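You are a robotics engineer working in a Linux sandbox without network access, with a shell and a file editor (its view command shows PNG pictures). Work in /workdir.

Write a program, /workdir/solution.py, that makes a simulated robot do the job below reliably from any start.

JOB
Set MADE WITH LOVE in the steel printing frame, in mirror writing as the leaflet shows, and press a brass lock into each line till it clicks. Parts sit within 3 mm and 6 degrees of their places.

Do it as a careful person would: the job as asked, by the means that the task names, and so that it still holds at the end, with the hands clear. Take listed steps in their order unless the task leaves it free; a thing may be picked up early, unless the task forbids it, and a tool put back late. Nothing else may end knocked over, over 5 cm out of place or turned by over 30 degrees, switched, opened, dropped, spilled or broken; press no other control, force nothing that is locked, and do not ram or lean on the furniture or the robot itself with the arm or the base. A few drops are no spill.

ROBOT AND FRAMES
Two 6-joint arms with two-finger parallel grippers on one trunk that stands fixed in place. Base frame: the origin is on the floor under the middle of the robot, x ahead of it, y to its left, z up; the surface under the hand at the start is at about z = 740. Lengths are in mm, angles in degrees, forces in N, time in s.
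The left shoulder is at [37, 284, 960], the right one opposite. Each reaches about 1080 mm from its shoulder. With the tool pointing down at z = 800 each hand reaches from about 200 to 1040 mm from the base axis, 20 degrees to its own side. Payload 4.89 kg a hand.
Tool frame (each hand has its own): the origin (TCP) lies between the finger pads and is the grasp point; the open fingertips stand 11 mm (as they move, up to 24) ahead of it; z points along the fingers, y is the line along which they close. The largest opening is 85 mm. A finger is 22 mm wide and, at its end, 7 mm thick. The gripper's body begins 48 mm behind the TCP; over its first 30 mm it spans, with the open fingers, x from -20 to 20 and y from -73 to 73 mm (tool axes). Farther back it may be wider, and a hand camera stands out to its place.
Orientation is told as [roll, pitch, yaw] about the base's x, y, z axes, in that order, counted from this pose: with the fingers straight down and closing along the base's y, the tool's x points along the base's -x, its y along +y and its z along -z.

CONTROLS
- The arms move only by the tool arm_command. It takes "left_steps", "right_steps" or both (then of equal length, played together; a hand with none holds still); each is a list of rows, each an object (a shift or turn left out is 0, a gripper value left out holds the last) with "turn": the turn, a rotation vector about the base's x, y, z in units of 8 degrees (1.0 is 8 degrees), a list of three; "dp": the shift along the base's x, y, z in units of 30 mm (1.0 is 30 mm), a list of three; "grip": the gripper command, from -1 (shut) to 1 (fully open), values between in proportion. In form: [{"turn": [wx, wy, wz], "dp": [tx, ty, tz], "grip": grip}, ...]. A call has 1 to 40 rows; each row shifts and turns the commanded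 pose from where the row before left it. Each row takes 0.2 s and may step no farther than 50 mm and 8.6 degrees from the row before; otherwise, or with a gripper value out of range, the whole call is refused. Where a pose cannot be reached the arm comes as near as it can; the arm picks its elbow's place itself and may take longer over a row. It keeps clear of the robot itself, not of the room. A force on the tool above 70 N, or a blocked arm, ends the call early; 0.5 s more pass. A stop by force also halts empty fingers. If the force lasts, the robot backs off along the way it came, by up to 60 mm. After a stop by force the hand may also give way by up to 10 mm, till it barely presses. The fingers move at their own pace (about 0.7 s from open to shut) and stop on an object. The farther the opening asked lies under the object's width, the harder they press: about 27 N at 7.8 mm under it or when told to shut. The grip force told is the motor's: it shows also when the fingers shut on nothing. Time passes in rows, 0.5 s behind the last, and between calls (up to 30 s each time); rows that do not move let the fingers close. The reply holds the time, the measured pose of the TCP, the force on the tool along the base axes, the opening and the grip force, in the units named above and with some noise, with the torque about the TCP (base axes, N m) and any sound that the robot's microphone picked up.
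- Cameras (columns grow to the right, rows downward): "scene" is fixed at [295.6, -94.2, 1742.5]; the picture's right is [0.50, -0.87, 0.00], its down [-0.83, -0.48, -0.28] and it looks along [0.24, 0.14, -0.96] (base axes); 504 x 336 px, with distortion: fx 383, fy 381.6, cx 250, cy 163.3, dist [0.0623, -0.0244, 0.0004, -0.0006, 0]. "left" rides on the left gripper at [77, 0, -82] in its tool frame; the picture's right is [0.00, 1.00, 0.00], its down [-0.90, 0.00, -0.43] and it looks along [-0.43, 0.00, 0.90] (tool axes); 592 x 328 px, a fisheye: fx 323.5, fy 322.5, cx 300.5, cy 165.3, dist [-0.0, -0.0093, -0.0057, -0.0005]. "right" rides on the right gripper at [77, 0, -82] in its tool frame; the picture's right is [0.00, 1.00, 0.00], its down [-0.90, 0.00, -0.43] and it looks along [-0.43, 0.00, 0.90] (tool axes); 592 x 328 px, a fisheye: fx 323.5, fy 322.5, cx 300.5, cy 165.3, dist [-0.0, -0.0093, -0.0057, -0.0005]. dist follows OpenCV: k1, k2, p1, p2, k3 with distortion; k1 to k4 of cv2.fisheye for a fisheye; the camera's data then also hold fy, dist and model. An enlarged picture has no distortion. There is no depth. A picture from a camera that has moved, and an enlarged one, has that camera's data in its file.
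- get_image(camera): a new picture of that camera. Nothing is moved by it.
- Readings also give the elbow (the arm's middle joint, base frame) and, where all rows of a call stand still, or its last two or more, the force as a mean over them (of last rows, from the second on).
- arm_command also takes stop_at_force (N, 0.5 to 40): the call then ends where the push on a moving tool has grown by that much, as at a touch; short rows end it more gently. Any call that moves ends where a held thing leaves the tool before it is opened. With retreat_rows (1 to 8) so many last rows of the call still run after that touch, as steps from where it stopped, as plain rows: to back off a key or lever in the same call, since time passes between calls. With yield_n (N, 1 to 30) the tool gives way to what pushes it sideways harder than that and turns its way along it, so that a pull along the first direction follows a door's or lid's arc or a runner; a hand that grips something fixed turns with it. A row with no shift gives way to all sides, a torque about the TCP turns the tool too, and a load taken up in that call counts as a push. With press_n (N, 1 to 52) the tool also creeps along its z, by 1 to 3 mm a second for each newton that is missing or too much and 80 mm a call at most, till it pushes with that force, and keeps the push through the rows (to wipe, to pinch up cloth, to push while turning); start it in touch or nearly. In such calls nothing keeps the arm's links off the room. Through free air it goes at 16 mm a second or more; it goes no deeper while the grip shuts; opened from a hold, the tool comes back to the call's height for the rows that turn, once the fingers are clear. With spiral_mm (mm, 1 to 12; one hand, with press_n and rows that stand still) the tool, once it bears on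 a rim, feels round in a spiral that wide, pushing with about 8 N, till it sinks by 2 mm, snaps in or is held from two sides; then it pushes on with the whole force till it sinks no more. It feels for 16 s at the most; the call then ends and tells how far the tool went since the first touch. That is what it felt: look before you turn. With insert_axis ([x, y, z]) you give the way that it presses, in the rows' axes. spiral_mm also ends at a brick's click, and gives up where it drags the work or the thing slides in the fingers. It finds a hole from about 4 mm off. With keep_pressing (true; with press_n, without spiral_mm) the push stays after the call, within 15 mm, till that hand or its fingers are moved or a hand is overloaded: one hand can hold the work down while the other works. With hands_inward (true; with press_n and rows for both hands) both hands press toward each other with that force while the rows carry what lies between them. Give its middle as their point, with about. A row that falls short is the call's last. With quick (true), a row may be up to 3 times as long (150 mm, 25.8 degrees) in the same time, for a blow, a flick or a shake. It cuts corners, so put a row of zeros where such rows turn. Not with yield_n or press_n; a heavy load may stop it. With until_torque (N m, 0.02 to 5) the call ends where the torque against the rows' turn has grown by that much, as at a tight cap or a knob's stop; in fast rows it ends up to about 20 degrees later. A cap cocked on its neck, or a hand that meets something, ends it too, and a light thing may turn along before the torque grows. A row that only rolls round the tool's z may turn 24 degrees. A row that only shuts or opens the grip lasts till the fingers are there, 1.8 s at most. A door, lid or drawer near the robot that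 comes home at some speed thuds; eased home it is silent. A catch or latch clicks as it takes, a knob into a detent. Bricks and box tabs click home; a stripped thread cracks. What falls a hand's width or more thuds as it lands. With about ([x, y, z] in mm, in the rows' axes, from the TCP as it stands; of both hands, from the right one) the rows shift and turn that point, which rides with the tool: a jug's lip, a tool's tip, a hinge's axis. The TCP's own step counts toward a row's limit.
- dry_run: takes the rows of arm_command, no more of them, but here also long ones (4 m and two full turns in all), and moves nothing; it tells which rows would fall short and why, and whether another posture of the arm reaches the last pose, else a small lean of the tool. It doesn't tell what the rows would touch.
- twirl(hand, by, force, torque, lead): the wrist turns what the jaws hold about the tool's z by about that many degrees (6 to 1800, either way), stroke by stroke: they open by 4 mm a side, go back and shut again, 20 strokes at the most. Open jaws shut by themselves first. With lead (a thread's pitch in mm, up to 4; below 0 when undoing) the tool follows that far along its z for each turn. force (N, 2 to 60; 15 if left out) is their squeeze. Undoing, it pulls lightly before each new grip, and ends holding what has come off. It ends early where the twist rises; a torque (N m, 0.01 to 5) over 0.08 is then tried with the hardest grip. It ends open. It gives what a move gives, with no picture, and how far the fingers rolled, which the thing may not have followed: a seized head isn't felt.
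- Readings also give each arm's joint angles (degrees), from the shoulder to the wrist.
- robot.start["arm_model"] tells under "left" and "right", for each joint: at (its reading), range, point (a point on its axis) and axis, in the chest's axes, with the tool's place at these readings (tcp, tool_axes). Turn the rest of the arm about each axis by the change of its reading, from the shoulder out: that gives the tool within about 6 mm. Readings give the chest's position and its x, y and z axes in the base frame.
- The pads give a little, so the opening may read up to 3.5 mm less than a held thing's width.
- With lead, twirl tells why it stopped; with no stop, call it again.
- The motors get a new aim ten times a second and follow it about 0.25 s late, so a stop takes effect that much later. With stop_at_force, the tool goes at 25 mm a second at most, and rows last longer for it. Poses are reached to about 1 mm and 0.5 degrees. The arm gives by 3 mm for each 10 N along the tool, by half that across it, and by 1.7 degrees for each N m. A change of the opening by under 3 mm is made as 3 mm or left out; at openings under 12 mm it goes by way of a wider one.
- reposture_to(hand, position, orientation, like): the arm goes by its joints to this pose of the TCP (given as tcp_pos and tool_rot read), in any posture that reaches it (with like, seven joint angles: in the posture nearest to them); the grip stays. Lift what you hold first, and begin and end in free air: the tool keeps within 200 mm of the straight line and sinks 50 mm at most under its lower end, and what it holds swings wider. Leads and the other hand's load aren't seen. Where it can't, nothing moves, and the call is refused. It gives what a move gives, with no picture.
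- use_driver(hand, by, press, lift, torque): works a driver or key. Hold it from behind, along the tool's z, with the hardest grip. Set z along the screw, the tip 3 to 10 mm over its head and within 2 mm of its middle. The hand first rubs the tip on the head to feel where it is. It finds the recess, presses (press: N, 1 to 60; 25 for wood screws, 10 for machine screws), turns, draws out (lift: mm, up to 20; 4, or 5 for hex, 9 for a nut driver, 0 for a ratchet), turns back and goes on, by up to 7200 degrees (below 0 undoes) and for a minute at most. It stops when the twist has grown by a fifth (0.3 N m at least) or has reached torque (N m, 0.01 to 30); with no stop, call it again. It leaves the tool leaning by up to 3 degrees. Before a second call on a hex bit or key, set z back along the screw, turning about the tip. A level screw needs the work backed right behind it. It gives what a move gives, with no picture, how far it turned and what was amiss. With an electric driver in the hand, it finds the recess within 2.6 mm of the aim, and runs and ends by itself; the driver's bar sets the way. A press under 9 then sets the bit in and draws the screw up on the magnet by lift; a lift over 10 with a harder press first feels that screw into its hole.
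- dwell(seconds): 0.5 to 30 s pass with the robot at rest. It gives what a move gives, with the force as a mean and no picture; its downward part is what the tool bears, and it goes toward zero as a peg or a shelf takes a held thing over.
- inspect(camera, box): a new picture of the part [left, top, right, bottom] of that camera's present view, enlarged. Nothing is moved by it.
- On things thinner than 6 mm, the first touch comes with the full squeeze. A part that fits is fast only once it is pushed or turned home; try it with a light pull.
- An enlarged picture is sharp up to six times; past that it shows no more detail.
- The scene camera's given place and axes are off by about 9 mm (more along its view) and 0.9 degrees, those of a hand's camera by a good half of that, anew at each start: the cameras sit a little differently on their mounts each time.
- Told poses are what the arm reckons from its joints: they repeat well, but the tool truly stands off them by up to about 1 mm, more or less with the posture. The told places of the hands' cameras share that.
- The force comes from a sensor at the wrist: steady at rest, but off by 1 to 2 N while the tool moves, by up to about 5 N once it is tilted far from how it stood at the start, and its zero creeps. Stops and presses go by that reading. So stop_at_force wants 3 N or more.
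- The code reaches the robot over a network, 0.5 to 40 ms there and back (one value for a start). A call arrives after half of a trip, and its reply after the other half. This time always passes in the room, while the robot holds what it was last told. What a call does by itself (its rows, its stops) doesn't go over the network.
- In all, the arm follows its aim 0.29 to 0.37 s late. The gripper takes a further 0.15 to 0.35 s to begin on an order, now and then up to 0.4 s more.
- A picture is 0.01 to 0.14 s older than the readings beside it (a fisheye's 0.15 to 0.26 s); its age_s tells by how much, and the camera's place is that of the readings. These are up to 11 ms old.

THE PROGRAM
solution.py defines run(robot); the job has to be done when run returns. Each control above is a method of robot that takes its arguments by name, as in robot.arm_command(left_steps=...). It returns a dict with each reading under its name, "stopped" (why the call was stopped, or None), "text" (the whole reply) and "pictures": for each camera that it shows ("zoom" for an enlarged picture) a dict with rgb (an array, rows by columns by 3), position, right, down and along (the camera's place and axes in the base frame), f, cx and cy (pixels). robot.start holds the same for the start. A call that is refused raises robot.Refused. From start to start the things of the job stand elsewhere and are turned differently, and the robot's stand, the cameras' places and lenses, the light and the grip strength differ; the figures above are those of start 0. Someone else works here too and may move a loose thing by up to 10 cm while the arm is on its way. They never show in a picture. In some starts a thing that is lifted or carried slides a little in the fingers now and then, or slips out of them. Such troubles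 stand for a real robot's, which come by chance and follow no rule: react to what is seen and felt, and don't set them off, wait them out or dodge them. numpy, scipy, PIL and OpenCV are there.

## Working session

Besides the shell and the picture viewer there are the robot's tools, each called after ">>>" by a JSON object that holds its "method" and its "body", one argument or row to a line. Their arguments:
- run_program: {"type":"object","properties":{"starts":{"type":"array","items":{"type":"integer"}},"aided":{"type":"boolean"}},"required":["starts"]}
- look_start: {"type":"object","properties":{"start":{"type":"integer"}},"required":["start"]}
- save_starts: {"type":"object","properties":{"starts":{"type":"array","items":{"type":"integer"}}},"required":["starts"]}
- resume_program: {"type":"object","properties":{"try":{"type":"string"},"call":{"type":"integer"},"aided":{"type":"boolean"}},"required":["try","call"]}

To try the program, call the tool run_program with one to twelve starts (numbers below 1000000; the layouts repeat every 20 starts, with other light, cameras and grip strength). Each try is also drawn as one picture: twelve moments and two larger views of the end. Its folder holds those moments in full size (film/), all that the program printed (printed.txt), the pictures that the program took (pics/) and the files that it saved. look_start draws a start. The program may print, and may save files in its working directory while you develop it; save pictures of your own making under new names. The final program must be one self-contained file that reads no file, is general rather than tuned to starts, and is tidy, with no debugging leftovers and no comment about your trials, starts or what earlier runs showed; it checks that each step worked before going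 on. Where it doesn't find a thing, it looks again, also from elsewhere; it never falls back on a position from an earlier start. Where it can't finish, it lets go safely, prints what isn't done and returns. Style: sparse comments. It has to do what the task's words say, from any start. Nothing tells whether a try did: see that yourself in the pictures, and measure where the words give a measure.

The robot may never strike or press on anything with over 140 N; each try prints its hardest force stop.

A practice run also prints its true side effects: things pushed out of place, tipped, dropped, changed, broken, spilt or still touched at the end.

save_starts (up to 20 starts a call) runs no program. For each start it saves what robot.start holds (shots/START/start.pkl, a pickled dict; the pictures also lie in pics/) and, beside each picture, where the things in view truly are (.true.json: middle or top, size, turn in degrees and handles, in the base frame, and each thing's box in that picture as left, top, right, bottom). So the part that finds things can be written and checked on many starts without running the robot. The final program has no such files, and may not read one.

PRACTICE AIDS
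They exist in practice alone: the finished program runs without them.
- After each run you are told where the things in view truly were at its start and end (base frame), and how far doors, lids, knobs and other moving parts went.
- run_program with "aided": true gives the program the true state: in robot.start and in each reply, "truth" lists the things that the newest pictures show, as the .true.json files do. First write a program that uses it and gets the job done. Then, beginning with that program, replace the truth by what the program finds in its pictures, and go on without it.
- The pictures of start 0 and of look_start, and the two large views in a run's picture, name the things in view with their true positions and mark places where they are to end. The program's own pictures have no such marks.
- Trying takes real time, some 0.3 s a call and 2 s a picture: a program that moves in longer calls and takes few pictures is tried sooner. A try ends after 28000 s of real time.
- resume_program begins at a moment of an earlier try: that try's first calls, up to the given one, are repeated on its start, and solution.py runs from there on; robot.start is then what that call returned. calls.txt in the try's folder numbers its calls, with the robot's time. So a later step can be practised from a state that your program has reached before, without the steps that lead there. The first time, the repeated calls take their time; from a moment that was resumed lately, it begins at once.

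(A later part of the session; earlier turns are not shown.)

>>> {"method": "run_program", "body": {
  "starts": [120,121,122,123,124,125,126,128,129,130]
}}

```text
start 120: the program ran to its end; ended at 788 s after 523 calls; force stops 0; side effects: none; picture: runs/015_start120/film.png
truly, at the start (base frame, mm): steel printing frame middle [541.0, 57.0, 747.0], turned -102.0 degrees; letter m block middle [444.0, -88.0, 758.0], turned 59.0 degrees; letter a block middle [748.0, 338.0, 752.0], turned 81.0 degrees; letter d block middle [612.0, 438.0, 760.0], turned -25.0 degrees; letter e block middle [488.0, 424.0, 760.0], turned 83.0 degrees; letter w block middle [533.0, 181.0, 757.0], turned -139.0 degrees; letter i block middle [717.0, -121.0, 760.0], turned -174.0 degrees; letter t block middle [596.0, 230.0, 760.0], turned -14.0 degrees; letter h block middle [501.0, 327.0, 760.0], turned -1.0 degrees; letter l block middle [719.0, -28.0, 755.0], turned 3.0 degrees; letter o block middle [713.0, 210.0, 760.0], turned -165.0 degrees; letter v block middle [666.0, -261.0, 760.0], turned 60.0 degrees; letter e block middle [573.0, -173.0, 760.0], turned -136.0 degrees; brass lock middle [659.0, 368.0, 757.0], turned 130.0 degrees; brass lock middle [505.0, -48.0, 757.0], turned -86.0 degrees; brass lock middle [645.0, -218.0, 757.0], turned 91.0 degrees
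truly, at the end (base frame, mm): steel printing frame middle [541.0, 56.0, 747.0], turned -102.0 degrees; letter m block middle [574.0, 9.0, 758.0], turned -102.0 degrees; letter a block middle [579.0, 33.0, 758.0], turned -102.0 degrees; letter d block middle [584.0, 54.0, 758.0], turned -102.0 degrees; letter e block middle [505.0, 89.0, 758.0], turned -102.0 degrees; letter w block middle [533.0, 20.0, 758.0], turned -102.0 degrees; letter i block middle [538.0, 40.0, 758.0], turned -102.0 degrees; letter t block middle [541.0, 56.0, 758.0], turned -102.0 degrees; letter h block middle [546.0, 78.0, 758.0], turned 78.0 degrees; letter l block middle [491.0, 22.0, 758.0], turned -102.0 degrees; letter o block middle [495.0, 44.0, 758.0], turned -102.0 degrees; letter v block middle [501.0, 69.0, 758.0], turned -102.0 degrees; letter e block middle [587.0, 72.0, 758.0], turned -102.0 degrees; brass lock middle [550.0, 99.0, 756.0], turned -102.0 degrees; brass lock middle [591.0, 90.0, 756.0], turned 78.0 degrees; brass lock middle [509.0, 107.0, 756.0], turned -102.0 degrees
Looking again: the I is not where it was seen.
MADE WITH LOVE is set and locked.

start 121: the program ran to its end; ended at 708 s after 479 calls; force stops 0; side effects: none; picture: runs/015_start121/film.png
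truly, at the start (base frame, mm): steel printing frame middle [610.0, -69.0, 747.0], turned 111.0 degrees; letter m block middle [599.0, -343.0, 760.0], turned -34.0 degrees; letter a block middle [597.0, 170.0, 760.0], turned 70.0 degrees; letter d block middle [549.0, 247.0, 760.0], turned -151.0 degrees; letter e block middle [685.0, 57.0, 760.0], turned 118.0 degrees; letter w block middle [682.0, 173.0, 760.0], turned 154.0 degrees; letter i block middle [503.0, -222.0, 760.0], turned -107.0 degrees; letter t block middle [686.0, 284.0, 760.0], turned -91.0 degrees; letter h block middle [769.0, 168.0, 760.0], turned 105.0 degrees; letter l block middle [556.0, -211.0, 760.0], turned 154.0 degrees; letter o block middle [608.0, 290.0, 760.0], turned 6.0 degrees; letter v block middle [545.0, -435.0, 760.0], turned 79.0 degrees; letter e block middle [609.0, -213.0, 760.0], turned -46.0 degrees; brass lock middle [730.0, 240.0, 757.0], turned -114.0 degrees; brass lock middle [802.0, -249.0, 752.0], turned 95.0 degrees; brass lock middle [635.0, -276.0, 757.0], turned 172.0 degrees
truly, at the end (base frame, mm): steel printing frame middle [610.0, -68.0, 747.0], turned 111.0 degrees; letter m block middle [557.0, -47.0, 758.0], turned 111.0 degrees; letter a block middle [565.0, -70.0, 758.0], turned 111.0 degrees; letter d block middle [573.0, -89.0, 758.0], turned 111.0 degrees; letter e block middle [658.0, -77.0, 758.0], turned 111.0 degrees; letter w block middle [597.0, -34.0, 758.0], turned 111.0 degrees; letter i block middle [604.0, -53.0, 758.0], turned 111.0 degrees; letter t block middle [610.0, -69.0, 758.0], turned 111.0 degrees; letter h block middle [618.0, -89.0, 758.0], turned 111.0 degrees; letter l block middle [633.0, -13.0, 758.0], turned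 111.0 degrees; letter o block middle [642.0, -33.0, 758.0], turned -69.0 degrees; letter v block middle [650.0, -57.0, 758.0], turned 111.0 degrees; letter e block middle [580.0, -107.0, 758.0], turned 111.0 degrees; brass lock middle [625.0, -109.0, 756.0], turned 111.0 degrees; brass lock middle [665.0, -94.0, 756.0], turned 111.0 degrees; brass lock middle [586.0, -124.0, 756.0], turned 111.0 degrees
MADE WITH LOVE is set and locked.

start 122: the program ran to its end; ended at 689 s after 447 calls; force stops 0; side effects: none; picture: runs/015_start122/film.png
truly, at the start (base frame, mm): steel printing frame middle [690.0, 140.0, 747.0], turned 0.0 degrees; letter m block middle [514.0, -173.0, 760.0], turned -59.0 degrees; letter a block middle [602.0, 350.0, 760.0], turned -152.0 degrees; letter d block middle [764.0, 392.0, 760.0], turned -16.0 degrees; letter e block middle [520.0, 316.0, 760.0], turned 176.0 degrees; letter w block middle [731.0, 449.0, 760.0], turned 84.0 degrees; letter i block middle [544.0, -2.0, 760.0], turned 51.0 degrees; letter t block middle [624.0, 253.0, 760.0], turned 119.0 degrees; letter h block middle [703.0, 340.0, 760.0], turned 86.0 degrees; letter l block middle [624.0, -30.0, 760.0], turned 71.0 degrees; letter o block middle [688.0, 300.0, 760.0], turned 89.0 degrees; letter v block middle [501.0, -37.0, 760.0], turned 13.0 degrees; letter e block middle [544.0, -102.0, 760.0], turned -24.0 degrees; brass lock middle [508.0, 367.0, 757.0], turned -52.0 degrees; brass lock middle [638.0, 23.0, 753.0], turned 156.0 degrees; brass lock middle [699.0, -182.0, 757.0], turned 27.0 degrees
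truly, at the end (base frame, mm): steel printing frame middle [691.0, 140.0, 747.0], turned 0.0 degrees; letter m block middle [730.0, 181.0, 758.0], turned 0.0 degrees; letter a block middle [706.0, 182.0, 758.0], turned -1.0 degrees; letter d block middle [685.0, 182.0, 758.0], turned -1.0 degrees; letter e block middle [666.0, 182.0, 758.0], turned 0.0 degrees; letter w block middle [728.0, 139.0, 758.0], turned 0.0 degrees; letter i block middle [707.0, 139.0, 758.0], turned 0.0 degrees; letter t block middle [691.0, 140.0, 758.0], turned 0.0 degrees; letter h block middle [669.0, 140.0, 758.0], turned 0.0 degrees; letter l block middle [734.0, 97.0, 758.0], turned 0.0 degrees; letter o block middle [712.0, 98.0, 758.0], turned 0.0 degrees; letter v block middle [687.0, 98.0, 758.0], turned 0.0 degrees; letter e block middle [665.0, 98.0, 758.0], turned 0.0 degrees; brass lock middle [647.0, 140.0, 756.0], turned 0.0 degrees; brass lock middle [647.0, 98.0, 756.0], turned 0.0 degrees; brass lock middle [648.0, 182.0, 756.0], turned 0.0 degrees
MADE WITH LOVE is set and locked.

start 123: the program ran to its end; ended at 757 s after 500 calls; force stops 0; side effects: none; picture: runs/015_start123/film.png
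truly, at the start (base frame, mm): steel printing frame middle [561.0, 81.0, 747.0], turned -109.0 degrees; letter m block middle [680.0, -190.0, 760.0], turned -42.0 degrees; letter a block middle [520.0, 434.0, 760.0], turned -139.0 degrees; letter d block middle [768.0, 287.0, 760.0], turned 168.0 degrees; letter e block middle [667.0, 289.0, 760.0], turned 11.0 degrees; letter w block middle [785.0, 399.0, 758.0], turned -48.0 degrees; letter i block middle [736.0, -206.0, 760.0], turned -177.0 degrees; letter t block middle [722.0, 274.0, 760.0], turned 80.0 degrees; letter h block middle [611.0, 223.0, 760.0], turned -163.0 degrees; letter l block middle [598.0, -19.0, 748.0], turned -151.0 degrees; letter o block middle [725.0, 173.0, 755.0], turned -32.0 degrees; letter v block middle [566.0, -212.0, 760.0], turned -59.0 degrees; letter e block middle [534.0, -17.0, 752.0], turned 3.0 degrees; brass lock middle [584.0, 303.0, 757.0], turned -159.0 degrees; brass lock middle [639.0, -289.0, 757.0], turned 20.0 degrees; brass lock middle [655.0, -233.0, 757.0], turned -165.0 degrees
truly, at the end (base frame, mm): steel printing frame middle [560.0, 80.0, 747.0], turned -109.0 degrees; letter m block middle [587.0, 29.0, 758.0], turned -109.0 degrees; letter a block middle [595.0, 52.0, 758.0], turned -109.0 degrees; letter d block middle [602.0, 72.0, 758.0], turned -109.0 degrees; letter e block middle [608.0, 90.0, 758.0], turned -109.0 degrees; letter w block middle [548.0, 45.0, 758.0], turned -109.0 degrees; letter i block middle [555.0, 65.0, 758.0], turned -109.0 degrees; letter t block middle [561.0, 80.0, 758.0], turned -109.0 degrees; letter h block middle [568.0, 101.0, 758.0], turned -109.0 degrees; letter l block middle [507.0, 52.0, 758.0], turned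 -109.0 degrees; letter o block middle [514.0, 73.0, 758.0], turned 71.0 degrees; letter v block middle [522.0, 97.0, 758.0], turned -109.0 degrees; letter e block middle [529.0, 117.0, 758.0], turned -109.0 degrees; brass lock middle [535.0, 135.0, 756.0], turned -109.0 degrees; brass lock middle [614.0, 107.0, 756.0], turned 71.0 degrees; brass lock middle [575.0, 121.0, 756.0], turned -109.0 degrees
MADE WITH LOVE is set and locked.

start 124: the program ran to its end; ended at 801 s after 504 calls; force stops 0; side effects: none; picture: runs/015_start124/film.png
truly, at the start (base frame, mm): steel printing frame middle [597.0, 64.0, 747.0], turned -90.0 degrees; letter m block middle [639.0, -128.0, 760.0], turned 18.0 degrees; letter a block middle [653.0, 206.0, 760.0], turned -167.0 degrees; letter d block middle [556.0, 245.0, 760.0], turned -67.0 degrees; letter e block middle [614.0, 330.0, 760.0], turned -82.0 degrees; letter w block middle [506.0, 373.0, 760.0], turned 105.0 degrees; letter i block middle [533.0, -167.0, 760.0], turned 178.0 degrees; letter t block middle [485.0, 173.0, 752.0], turned 162.0 degrees; letter h block middle [686.0, 289.0, 760.0], turned -44.0 degrees; letter l block middle [669.0, -21.0, 748.0], turned -8.0 degrees; letter o block middle [694.0, 381.0, 760.0], turned -124.0 degrees; letter v block middle [479.0, -249.0, 760.0], turned -172.0 degrees; letter e block middle [454.0, -21.0, 752.0], turned -145.0 degrees; brass lock middle [431.0, 305.0, 752.0], turned 69.0 degrees; brass lock middle [634.0, -173.0, 757.0], turned 87.0 degrees; brass lock middle [610.0, -219.0, 757.0], turned 165.0 degrees
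truly, at the end (base frame, mm): steel printing frame middle [597.0, 63.0, 747.0], turned -90.0 degrees; letter m block middle [640.0, 24.0, 758.0], turned -90.0 degrees; letter a block middle [639.0, 48.0, 758.0], turned -90.0 degrees; letter d block middle [639.0, 69.0, 758.0], turned -90.0 degrees; letter e block middle [639.0, 88.0, 758.0], turned -90.0 degrees; letter w block middle [598.0, 26.0, 758.0], turned -90.0 degrees; letter i block middle [597.0, 47.0, 758.0], turned 90.0 degrees; letter t block middle [597.0, 63.0, 758.0], turned -90.0 degrees; letter h block middle [597.0, 85.0, 758.0], turned -90.0 degrees; letter l block middle [555.0, 19.0, 758.0], turned -90.0 degrees; letter o block middle [555.0, 41.0, 758.0], turned 90.0 degrees; letter v block middle [555.0, 66.0, 758.0], turned -90.0 degrees; letter e block middle [555.0, 88.0, 758.0], turned -90.0 degrees; brass lock middle [555.0, 106.0, 756.0], turned -90.0 degrees; brass lock middle [639.0, 107.0, 756.0], turned -90.0 degrees; brass lock middle [597.0, 106.0, 756.0], turned 90.0 degrees
MADE WITH LOVE is set and locked.

start 125: the program ran to its end; ended at 712 s after 472 calls; force stops 0; side effects: none; picture: runs/015_start125/film.png
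truly, at the start (base frame, mm): steel printing frame middle [613.0, 22.0, 747.0], turned -56.0 degrees; letter m block middle [525.0, -196.0, 760.0], turned 20.0 degrees; letter a block middle [676.0, 331.0, 760.0], turned -67.0 degrees; letter d block middle [521.0, 224.0, 760.0], turned -104.0 degrees; letter e block middle [717.0, 287.0, 760.0], turned 170.0 degrees; letter w block middle [566.0, 251.0, 760.0], turned 117.0 degrees; letter i block middle [686.0, -112.0, 760.0], turned 133.0 degrees; letter t block middle [609.0, 237.0, 760.0], turned -83.0 degrees; letter h block middle [438.0, 187.0, 757.0], turned 65.0 degrees; letter l block middle [623.0, -226.0, 760.0], turned -39.0 degrees; letter o block middle [575.0, 387.0, 760.0], turned -86.0 degrees; letter v block middle [426.0, -133.0, 752.0], turned 66.0 degrees; letter e block middle [619.0, -308.0, 760.0], turned 80.0 degrees; brass lock middle [513.0, 336.0, 757.0], turned -127.0 degrees; brass lock middle [685.0, -160.0, 757.0], turned -167.0 degrees; brass lock middle [487.0, -301.0, 757.0], turned 112.0 degrees
truly, at the end (base frame, mm): steel printing frame middle [614.0, 21.0, 747.0], turned -56.0 degrees; letter m block middle [670.0, 13.0, 758.0], turned -56.0 degrees; letter a block middle [656.0, 33.0, 758.0], turned -56.0 degrees; letter d block middle [645.0, 50.0, 758.0], turned -56.0 degrees; letter e block middle [565.0, 18.0, 758.0], turned -56.0 degrees; letter w block middle [634.0, -9.0, 758.0], turned -56.0 degrees; letter i block middle [623.0, 8.0, 758.0], turned 124.0 degrees; letter t block middle [613.0, 22.0, 758.0], turned -56.0 degrees; letter h block middle [601.0, 40.0, 758.0], turned -56.0 degrees; letter l block middle [603.0, -38.0, 758.0], turned -56.0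 degrees; letter o block middle [591.0, -20.0, 758.0], turned -56.0 degrees; letter v block middle [577.0, 1.0, 758.0], turned -56.0 degrees; letter e block middle [634.0, 66.0, 758.0], turned -56.0 degrees; brass lock middle [554.0, 34.0, 756.0], turned 124.0 degrees; brass lock middle [589.0, 57.0, 756.0], turned 125.0 degrees; brass lock middle [624.0, 81.0, 756.0], turned 124.0 degrees
MADE WITH LOVE is set and locked.

start 126: the program ran to its end; ended at 1057 s after 706 calls; force stops 0; side effects: none; picture: runs/015_start126/film.png
truly, at the start (base frame, mm): steel printing frame middle [594.0, -9.0, 747.0], turned -91.0 degrees; letter m block middle [623.0, -120.0, 757.0], turned 121.0 degrees; letter a block middle [652.0, 275.0, 760.0], turned -41.0 degrees; letter d block middle [700.0, 300.0, 760.0], turned -156.0 degrees; letter e block middle [616.0, 143.0, 760.0], turned 135.0 degrees; letter w block middle [503.0, 302.0, 760.0], turned -94.0 degrees; letter i block middle [470.0, -294.0, 760.0], turned 58.0 degrees; letter t block middle [658.0, 102.0, 760.0], turned -109.0 degrees; letter h block middle [500.0, 149.0, 760.0], turned 89.0 degrees; letter l block middle [705.0, -131.0, 760.0], turned -174.0 degrees; letter o block middle [705.0, 147.0, 760.0], turned 119.0 degrees; letter v block middle [515.0, -351.0, 760.0], turned 176.0 degrees; letter e block middle [498.0, -130.0, 760.0], turned -94.0 degrees; brass lock middle [426.0, 172.0, 748.0], turned -155.0 degrees; brass lock middle [675.0, -315.0, 757.0], turned 24.0 degrees; brass lock middle [704.0, -263.0, 757.0], turned 1.0 degrees
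truly, at the end (base frame, mm): steel printing frame middle [594.0, -10.0, 747.0], turned -91.0 degrees; letter m block middle [636.0, -49.0, 758.0], turned -91.0 degrees; letter a block middle [636.0, -25.0, 758.0], turned -91.0 degrees; letter d block middle [637.0, -4.0, 758.0], turned -91.0 degrees; letter e block middle [637.0, 15.0, 758.0], turned -91.0 degrees; letter w block middle [594.0, -47.0, 758.0], turned -91.0 degrees; letter i block middle [594.0, -26.0, 758.0], turned 89.0 degrees; letter t block middle [594.0, -9.0, 758.0], turned -91.0 degrees; letter h block middle [595.0, 13.0, 758.0], turned 89.0 degrees; letter l block middle [551.0, -52.0, 758.0], turned -91.0 degrees; letter o block middle [552.0, -30.0, 758.0], turned -91.0 degrees; letter v block middle [553.0, -5.0, 758.0], turned -91.0 degrees; letter e block middle [553.0, 16.0, 758.0], turned -91.0 degrees; brass lock middle [595.0, 34.0, 756.0], turned 89.0 degrees; brass lock middle [637.0, 33.0, 756.0], turned 89.0 degrees; brass lock middle [553.0, 35.0, 756.0], turned -91.0 degrees
Looking again: the V is not where it was seen.
Looking again: the lock has slipped out of the fingers.
Not done: the lock of LOVE.

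start 128: the program ran to its end; ended at 761 s after 493 calls; force stops 0; side effects: none; picture: runs/015_start128/film.png
truly, at the start (base frame, mm): steel printing frame middle [607.0, 126.0, 747.0], turned -87.0 degrees; letter m block middle [482.0, 5.0, 760.0], turned -174.0 degrees; letter a block middle [508.0, 220.0, 752.0], turned -82.0 degrees; letter d block middle [483.0, 489.0, 760.0], turned -112.0 degrees; letter e block middle [564.0, 227.0, 756.0], turned 148.0 degrees; letter w block middle [483.0, 368.0, 760.0], turned -27.0 degrees; letter i block middle [592.0, -222.0, 760.0], turned 55.0 degrees; letter t block middle [669.0, 390.0, 760.0], turned -58.0 degrees; letter h block middle [736.0, 414.0, 758.0], turned 53.0 degrees; letter l block middle [679.0, 25.0, 755.0], turned 26.0 degrees; letter o block middle [598.0, 393.0, 760.0], turned 178.0 degrees; letter v block middle [678.0, -161.0, 760.0], turned 166.0 degrees; letter e block middle [581.0, -104.0, 760.0], turned -118.0 degrees; brass lock middle [533.0, 356.0, 757.0], turned -14.0 degrees; brass lock middle [522.0, -85.0, 757.0], turned 77.0 degrees; brass lock middle [689.0, -83.0, 757.0], turned -70.0 degrees
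truly, at the end (base frame, mm): steel printing frame middle [607.0, 124.0, 747.0], turned -87.0 degrees; letter m block middle [651.0, 88.0, 758.0], turned -87.0 degrees; letter a block middle [650.0, 112.0, 758.0], turned -87.0 degrees; letter d block middle [649.0, 133.0, 758.0], turned -87.0 degrees; letter e block middle [563.0, 147.0, 758.0], turned -87.0 degrees; letter w block middle [609.0, 88.0, 758.0], turned -87.0 degrees; letter i block middle [608.0, 109.0, 758.0], turned -87.0 degrees; letter t block middle [607.0, 125.0, 758.0], turned -87.0 degrees; letter h block middle [606.0, 147.0, 758.0], turned -87.0 degrees; letter l block middle [567.0, 78.0, 758.0], turned -87.0 degrees; letter o block middle [566.0, 100.0, 758.0], turned 93.0 degrees; letter v block middle [565.0, 126.0, 758.0], turned -87.0 degrees; letter e block middle [647.0, 152.0, 758.0], turned -87.0 degrees; brass lock middle [604.0, 168.0, 756.0], turned -87.0 degrees; brass lock middle [562.0, 165.0, 756.0], turned -87.0 degrees; brass lock middle [646.0, 170.0, 756.0], turned -86.0 degrees
Looking again: the E is not where it was seen.
MADE WITH LOVE is set and locked.

start 129: the program ran to its end; ended at 728 s after 479 calls; force stops 0; side effects: none; picture: runs/015_start129/film.png
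truly, at the start (base frame, mm): steel printing frame middle [530.0, 115.0, 747.0], turned -107.0 degrees; letter m block middle [632.0, -186.0, 760.0], turned 159.0 degrees; letter a block middle [732.0, 339.0, 760.0], turned 94.0 degrees; letter d block middle [637.0, 238.0, 752.0], turned -170.0 degrees; letter e block middle [469.0, 363.0, 760.0], turned -35.0 degrees; letter w block middle [704.0, 390.0, 760.0], turned 47.0 degrees; letter i block middle [609.0, -11.0, 760.0], turned 122.0 degrees; letter t block middle [618.0, 318.0, 760.0], turned 160.0 degrees; letter h block middle [498.0, 283.0, 760.0], turned 70.0 degrees; letter l block middle [456.0, -55.0, 760.0], turned -131.0 degrees; letter o block middle [571.0, 257.0, 760.0], turned 63.0 degrees; letter v block middle [590.0, -124.0, 760.0], turned -175.0 degrees; letter e block middle [523.0, -72.0, 760.0], turned 38.0 degrees; brass lock middle [555.0, 358.0, 757.0], turned -144.0 degrees; brass lock middle [438.0, -211.0, 753.0], turned -61.0 degrees; brass lock middle [681.0, -123.0, 757.0], turned -60.0 degrees
truly, at the end (base frame, mm): steel printing frame middle [530.0, 113.0, 747.0], turned -107.0 degrees; letter m block middle [559.0, 64.0, 758.0], turned -107.0 degrees; letter a block middle [566.0, 87.0, 758.0], turned -107.0 degrees; letter d block middle [572.0, 107.0, 758.0], turned -107.0 degrees; letter e block middle [497.0, 150.0, 758.0], turned -107.0 degrees; letter w block middle [519.0, 78.0, 758.0], turned -107.0 degrees; letter i block middle [525.0, 98.0, 758.0], turned -107.0 degrees; letter t block middle [530.0, 114.0, 758.0], turned -107.0 degrees; letter h block middle [536.0, 135.0, 758.0], turned 73.0 degrees; letter l block middle [477.0, 84.0, 758.0], turned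 -107.0 degrees; letter o block middle [483.0, 105.0, 758.0], turned 73.0 degrees; letter v block middle [491.0, 129.0, 758.0], turned -107.0 degrees; letter e block middle [577.0, 125.0, 758.0], turned -107.0 degrees; brass lock middle [583.0, 143.0, 756.0], turned -107.0 degrees; brass lock middle [502.0, 167.0, 756.0], turned 73.0 degrees; brass lock middle [543.0, 155.0, 756.0], turned 73.0 degrees
MADE WITH LOVE is set and locked.

start 130: the program ran to its end; ended at 887 s after 573 calls; force stops 0; side effects: none; picture: runs/015_start130/film.png
truly, at the start (base frame, mm): steel printing frame middle [630.0, 125.0, 747.0], turned -90.0 degrees; letter m block middle [786.0, -100.0, 758.0], turned -31.0 degrees; letter a block middle [556.0, 381.0, 760.0], turned -41.0 degrees; letter d block middle [650.0, 383.0, 760.0], turned -65.0 degrees; letter e block middle [552.0, 216.0, 749.0], turned -98.0 degrees; letter w block middle [792.0, 365.0, 756.0], turned -10.0 degrees; letter i block middle [673.0, -26.0, 760.0], turned -60.0 degrees; letter t block middle [661.0, 255.0, 760.0], turned -91.0 degrees; letter h block middle [557.0, 440.0, 760.0], turned 6.0 degrees; letter l block middle [668.0, -121.0, 760.0], turned 161.0 degrees; letter o block middle [600.0, 223.0, 755.0], turned -152.0 degrees; letter v block middle [715.0, -195.0, 760.0], turned -122.0 degrees; letter e block middle [775.0, 7.0, 760.0], turned -171.0 degrees; brass lock middle [482.0, 391.0, 748.0], turned 111.0 degrees; brass lock middle [710.0, -131.0, 757.0], turned -90.0 degrees; brass lock middle [509.0, -153.0, 757.0], turned 32.0 degrees
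truly, at the end (base frame, mm): steel printing frame middle [630.0, 124.0, 747.0], turned -90.0 degrees; letter m block middle [672.0, 85.0, 758.0], turned -90.0 degrees; letter a block middle [672.0, 109.0, 758.0], turned -90.0 degrees; letter d block middle [672.0, 130.0, 758.0], turned -90.0 degrees; letter e block middle [588.0, 149.0, 758.0], turned -90.0 degrees; letter w block middle [630.0, 87.0, 758.0], turned -90.0 degrees; letter i block middle [630.0, 108.0, 758.0], turned 90.0 degrees; letter t block middle [630.0, 124.0, 758.0], turned -90.0 degrees; letter h block middle [630.0, 146.0, 758.0], turned -90.0 degrees; letter l block middle [588.0, 80.0, 758.0], turned -90.0 degrees; letter o block middle [588.0, 102.0, 758.0], turned -90.0 degrees; letter v block middle [588.0, 127.0, 758.0], turned -90.0 degrees; letter e block middle [672.0, 149.0, 758.0], turned -90.0 degrees; brass lock middle [588.0, 167.0, 756.0], turned -90.0 degrees; brass lock middle [672.0, 167.0, 756.0], turned -90.0 degrees; brass lock middle [630.0, 167.0, 756.0], turned -90.0 degrees
MADE WITH LOVE is set and locked.
```

```bash
cd /workdir; cmp solution.py final_v1.py && echo same; cat runs/015_start126/printed.txt; tail -n 130 runs/015_start126/calls.txt | awk '{printf "%s:%s ",$1,substr($4,1,3)}'; echo; ls runs/015_start126/pics/*.png | tail -n 45 | xargs -n1 basename | tr '\n' ' '
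```

```text
same
Looking again: the V is not where it was seen.
Looking again: the lock has slipped out of the fingers.
Not done: the lock of LOVE.
577:arm 578:arm 579:arm 580:arm 581:arm 582:ins 583:arm 584:arm 585:arm 586:arm 587:arm 588:arm 589:arm 590:arm 591:arm 592:arm 593:arm 594:arm 595:arm 596:arm 597:arm 598:arm 599:ins 600:arm 601:arm 602:arm 603:arm 604:arm 605:arm 606:arm 607:arm 608:arm 609:arm 610:arm 611:arm 612:arm 613:arm 614:arm 615:arm 616:arm 617:arm 618:arm 619:arm 620:arm 621:ins 622:arm 623:ins 624:arm 625:arm 626:ins 627:arm 628:arm 629:arm 630:arm 631:arm 632:arm 633:arm 634:arm 635:arm 636:arm 637:arm 638:arm 639:ins 640:arm 641:ins 642:arm 643:arm 644:ins 645:arm 646:arm 647:arm 648:arm 649:arm 650:arm 651:arm 652:arm 653:arm 654:arm 655:arm 656:arm 657:ins 658:arm 659:ins 660:arm 661:arm 662:ins 663:arm 664:arm 665:arm 666:arm 667:arm 668:arm 669:ins 670:arm 671:ins 672:arm 673:arm 674:arm 675:arm 676:arm 677:arm 678:arm 679:arm 680:ins 681:arm 682:ins 683:arm 684:ins 685:ins 686:ins 687:ins 688:ins 689:ins 690:ins 691:ins 692:ins 693:ins 694:ins 695:ins 696:ins 697:ins 698:ins 699:arm 700:ins 701:arm 702:ins 703:arm 704:ins 705:arm 706:arm 
579_zoom.png 581_zoom.png 590_zoom.png 594_zoom.png 608_zoom.png 610_zoom.png 613_zoom.png 620_zoom.png 622_zoom.png 624_zoom.png 627_zoom.png 629_zoom.png 636_zoom.png 653_zoom.png 676_zoom.png 678_zoom.png 681_zoom.png 695_zoom.png 697_zoom.png 700_zoom.png 714_zoom.png 716_zoom.png 719_zoom.png 726_zoom.png 728_zoom.png 737_zoom.png 740_zoom.png 742_zoom.png 743_zoom.png 744_zoom.png 745_zoom.png 746_zoom.png 747_zoom.png 748_zoom.png 749_zoom.png 750_zoom.png 751_zoom.png 752_zoom.png 753_zoom.png 754_zoom.png 755_zoom.png 756_zoom.png 758_zoom.png 760_zoom.png 762_zoom.png 
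```

View /workdir/runs/015_start126/film.png

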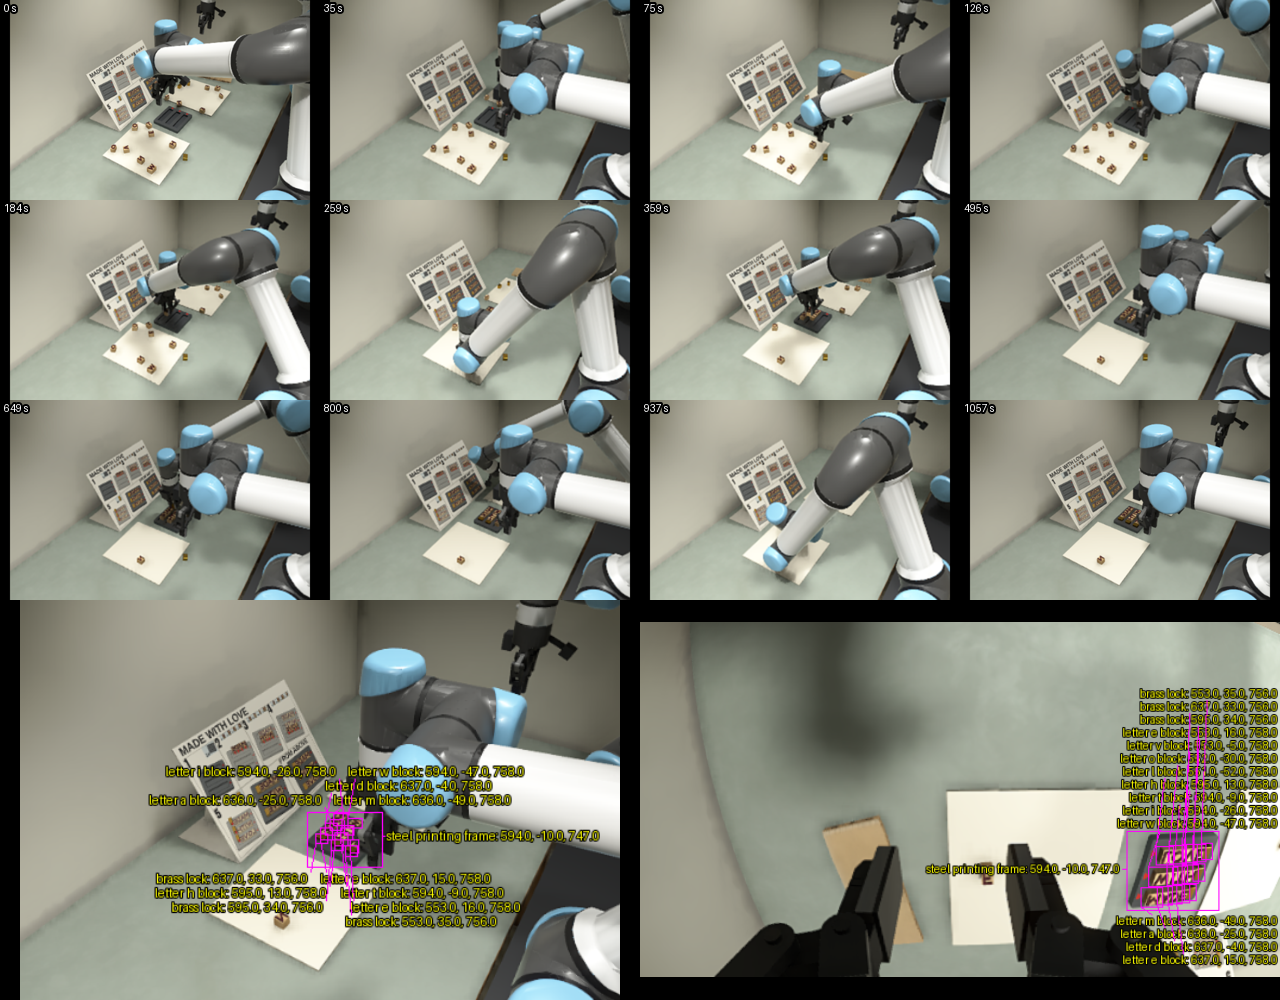

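```bash
cd /workdir; ls; ls runs | tail -15; ls runs/015_start126/pics | tail -30; cat runs/015_start126/printed.txt; wc -l src/*.py
```

```text
__pycache__
cal0.py
cal4.pkl
debug.py
dev.py
devlib.py
ds.py
exp.py
final_v1.py
inj.py
inj2.py
inj3.py
lay.py
mk.sh
mont.py
pics
pk.py
runs
rv.py
shots
sm.py
solution.py
src
src_v1
start0
t1.py
t10.py
t11.py
t12.py
t13.py
t14.py
t15.py
t16.py
t2.py
t3.py
t4.py
t5.py
t6.py
t7.py
t8.py
t9.py
view
013_start99
014_start101
014_start103
014_start108
014_start110
015_start120
015_start121
015_start122
015_start123
015_start124
015_start125
015_start126
015_start128
015_start129
015_start130
745_zoom.json
745_zoom.png
746_zoom.json
746_zoom.png
747_zoom.json
747_zoom.png
748_zoom.json
748_zoom.png
749_zoom.json
749_zoom.png
750_zoom.json
750_zoom.png
751_zoom.json
751_zoom.png
752_zoom.json
752_zoom.png
753_zoom.json
753_zoom.png
754_zoom.json
754_zoom.png
755_zoom.json
755_zoom.png
756_zoom.json
756_zoom.png
758_zoom.json
758_zoom.png
760_zoom.json
760_zoom.png
762_zoom.json
762_zoom.png
Looking again: the V is not where it was seen.
Looking again: the lock has slipped out of the fingers.
Not done: the lock of LOVE.
  269 src/a_base.py
  369 src/b_parts.py
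  183 src/c_hand.py
  114 src/d_scene.py
  669 src/e_job.py
 1604 total
```

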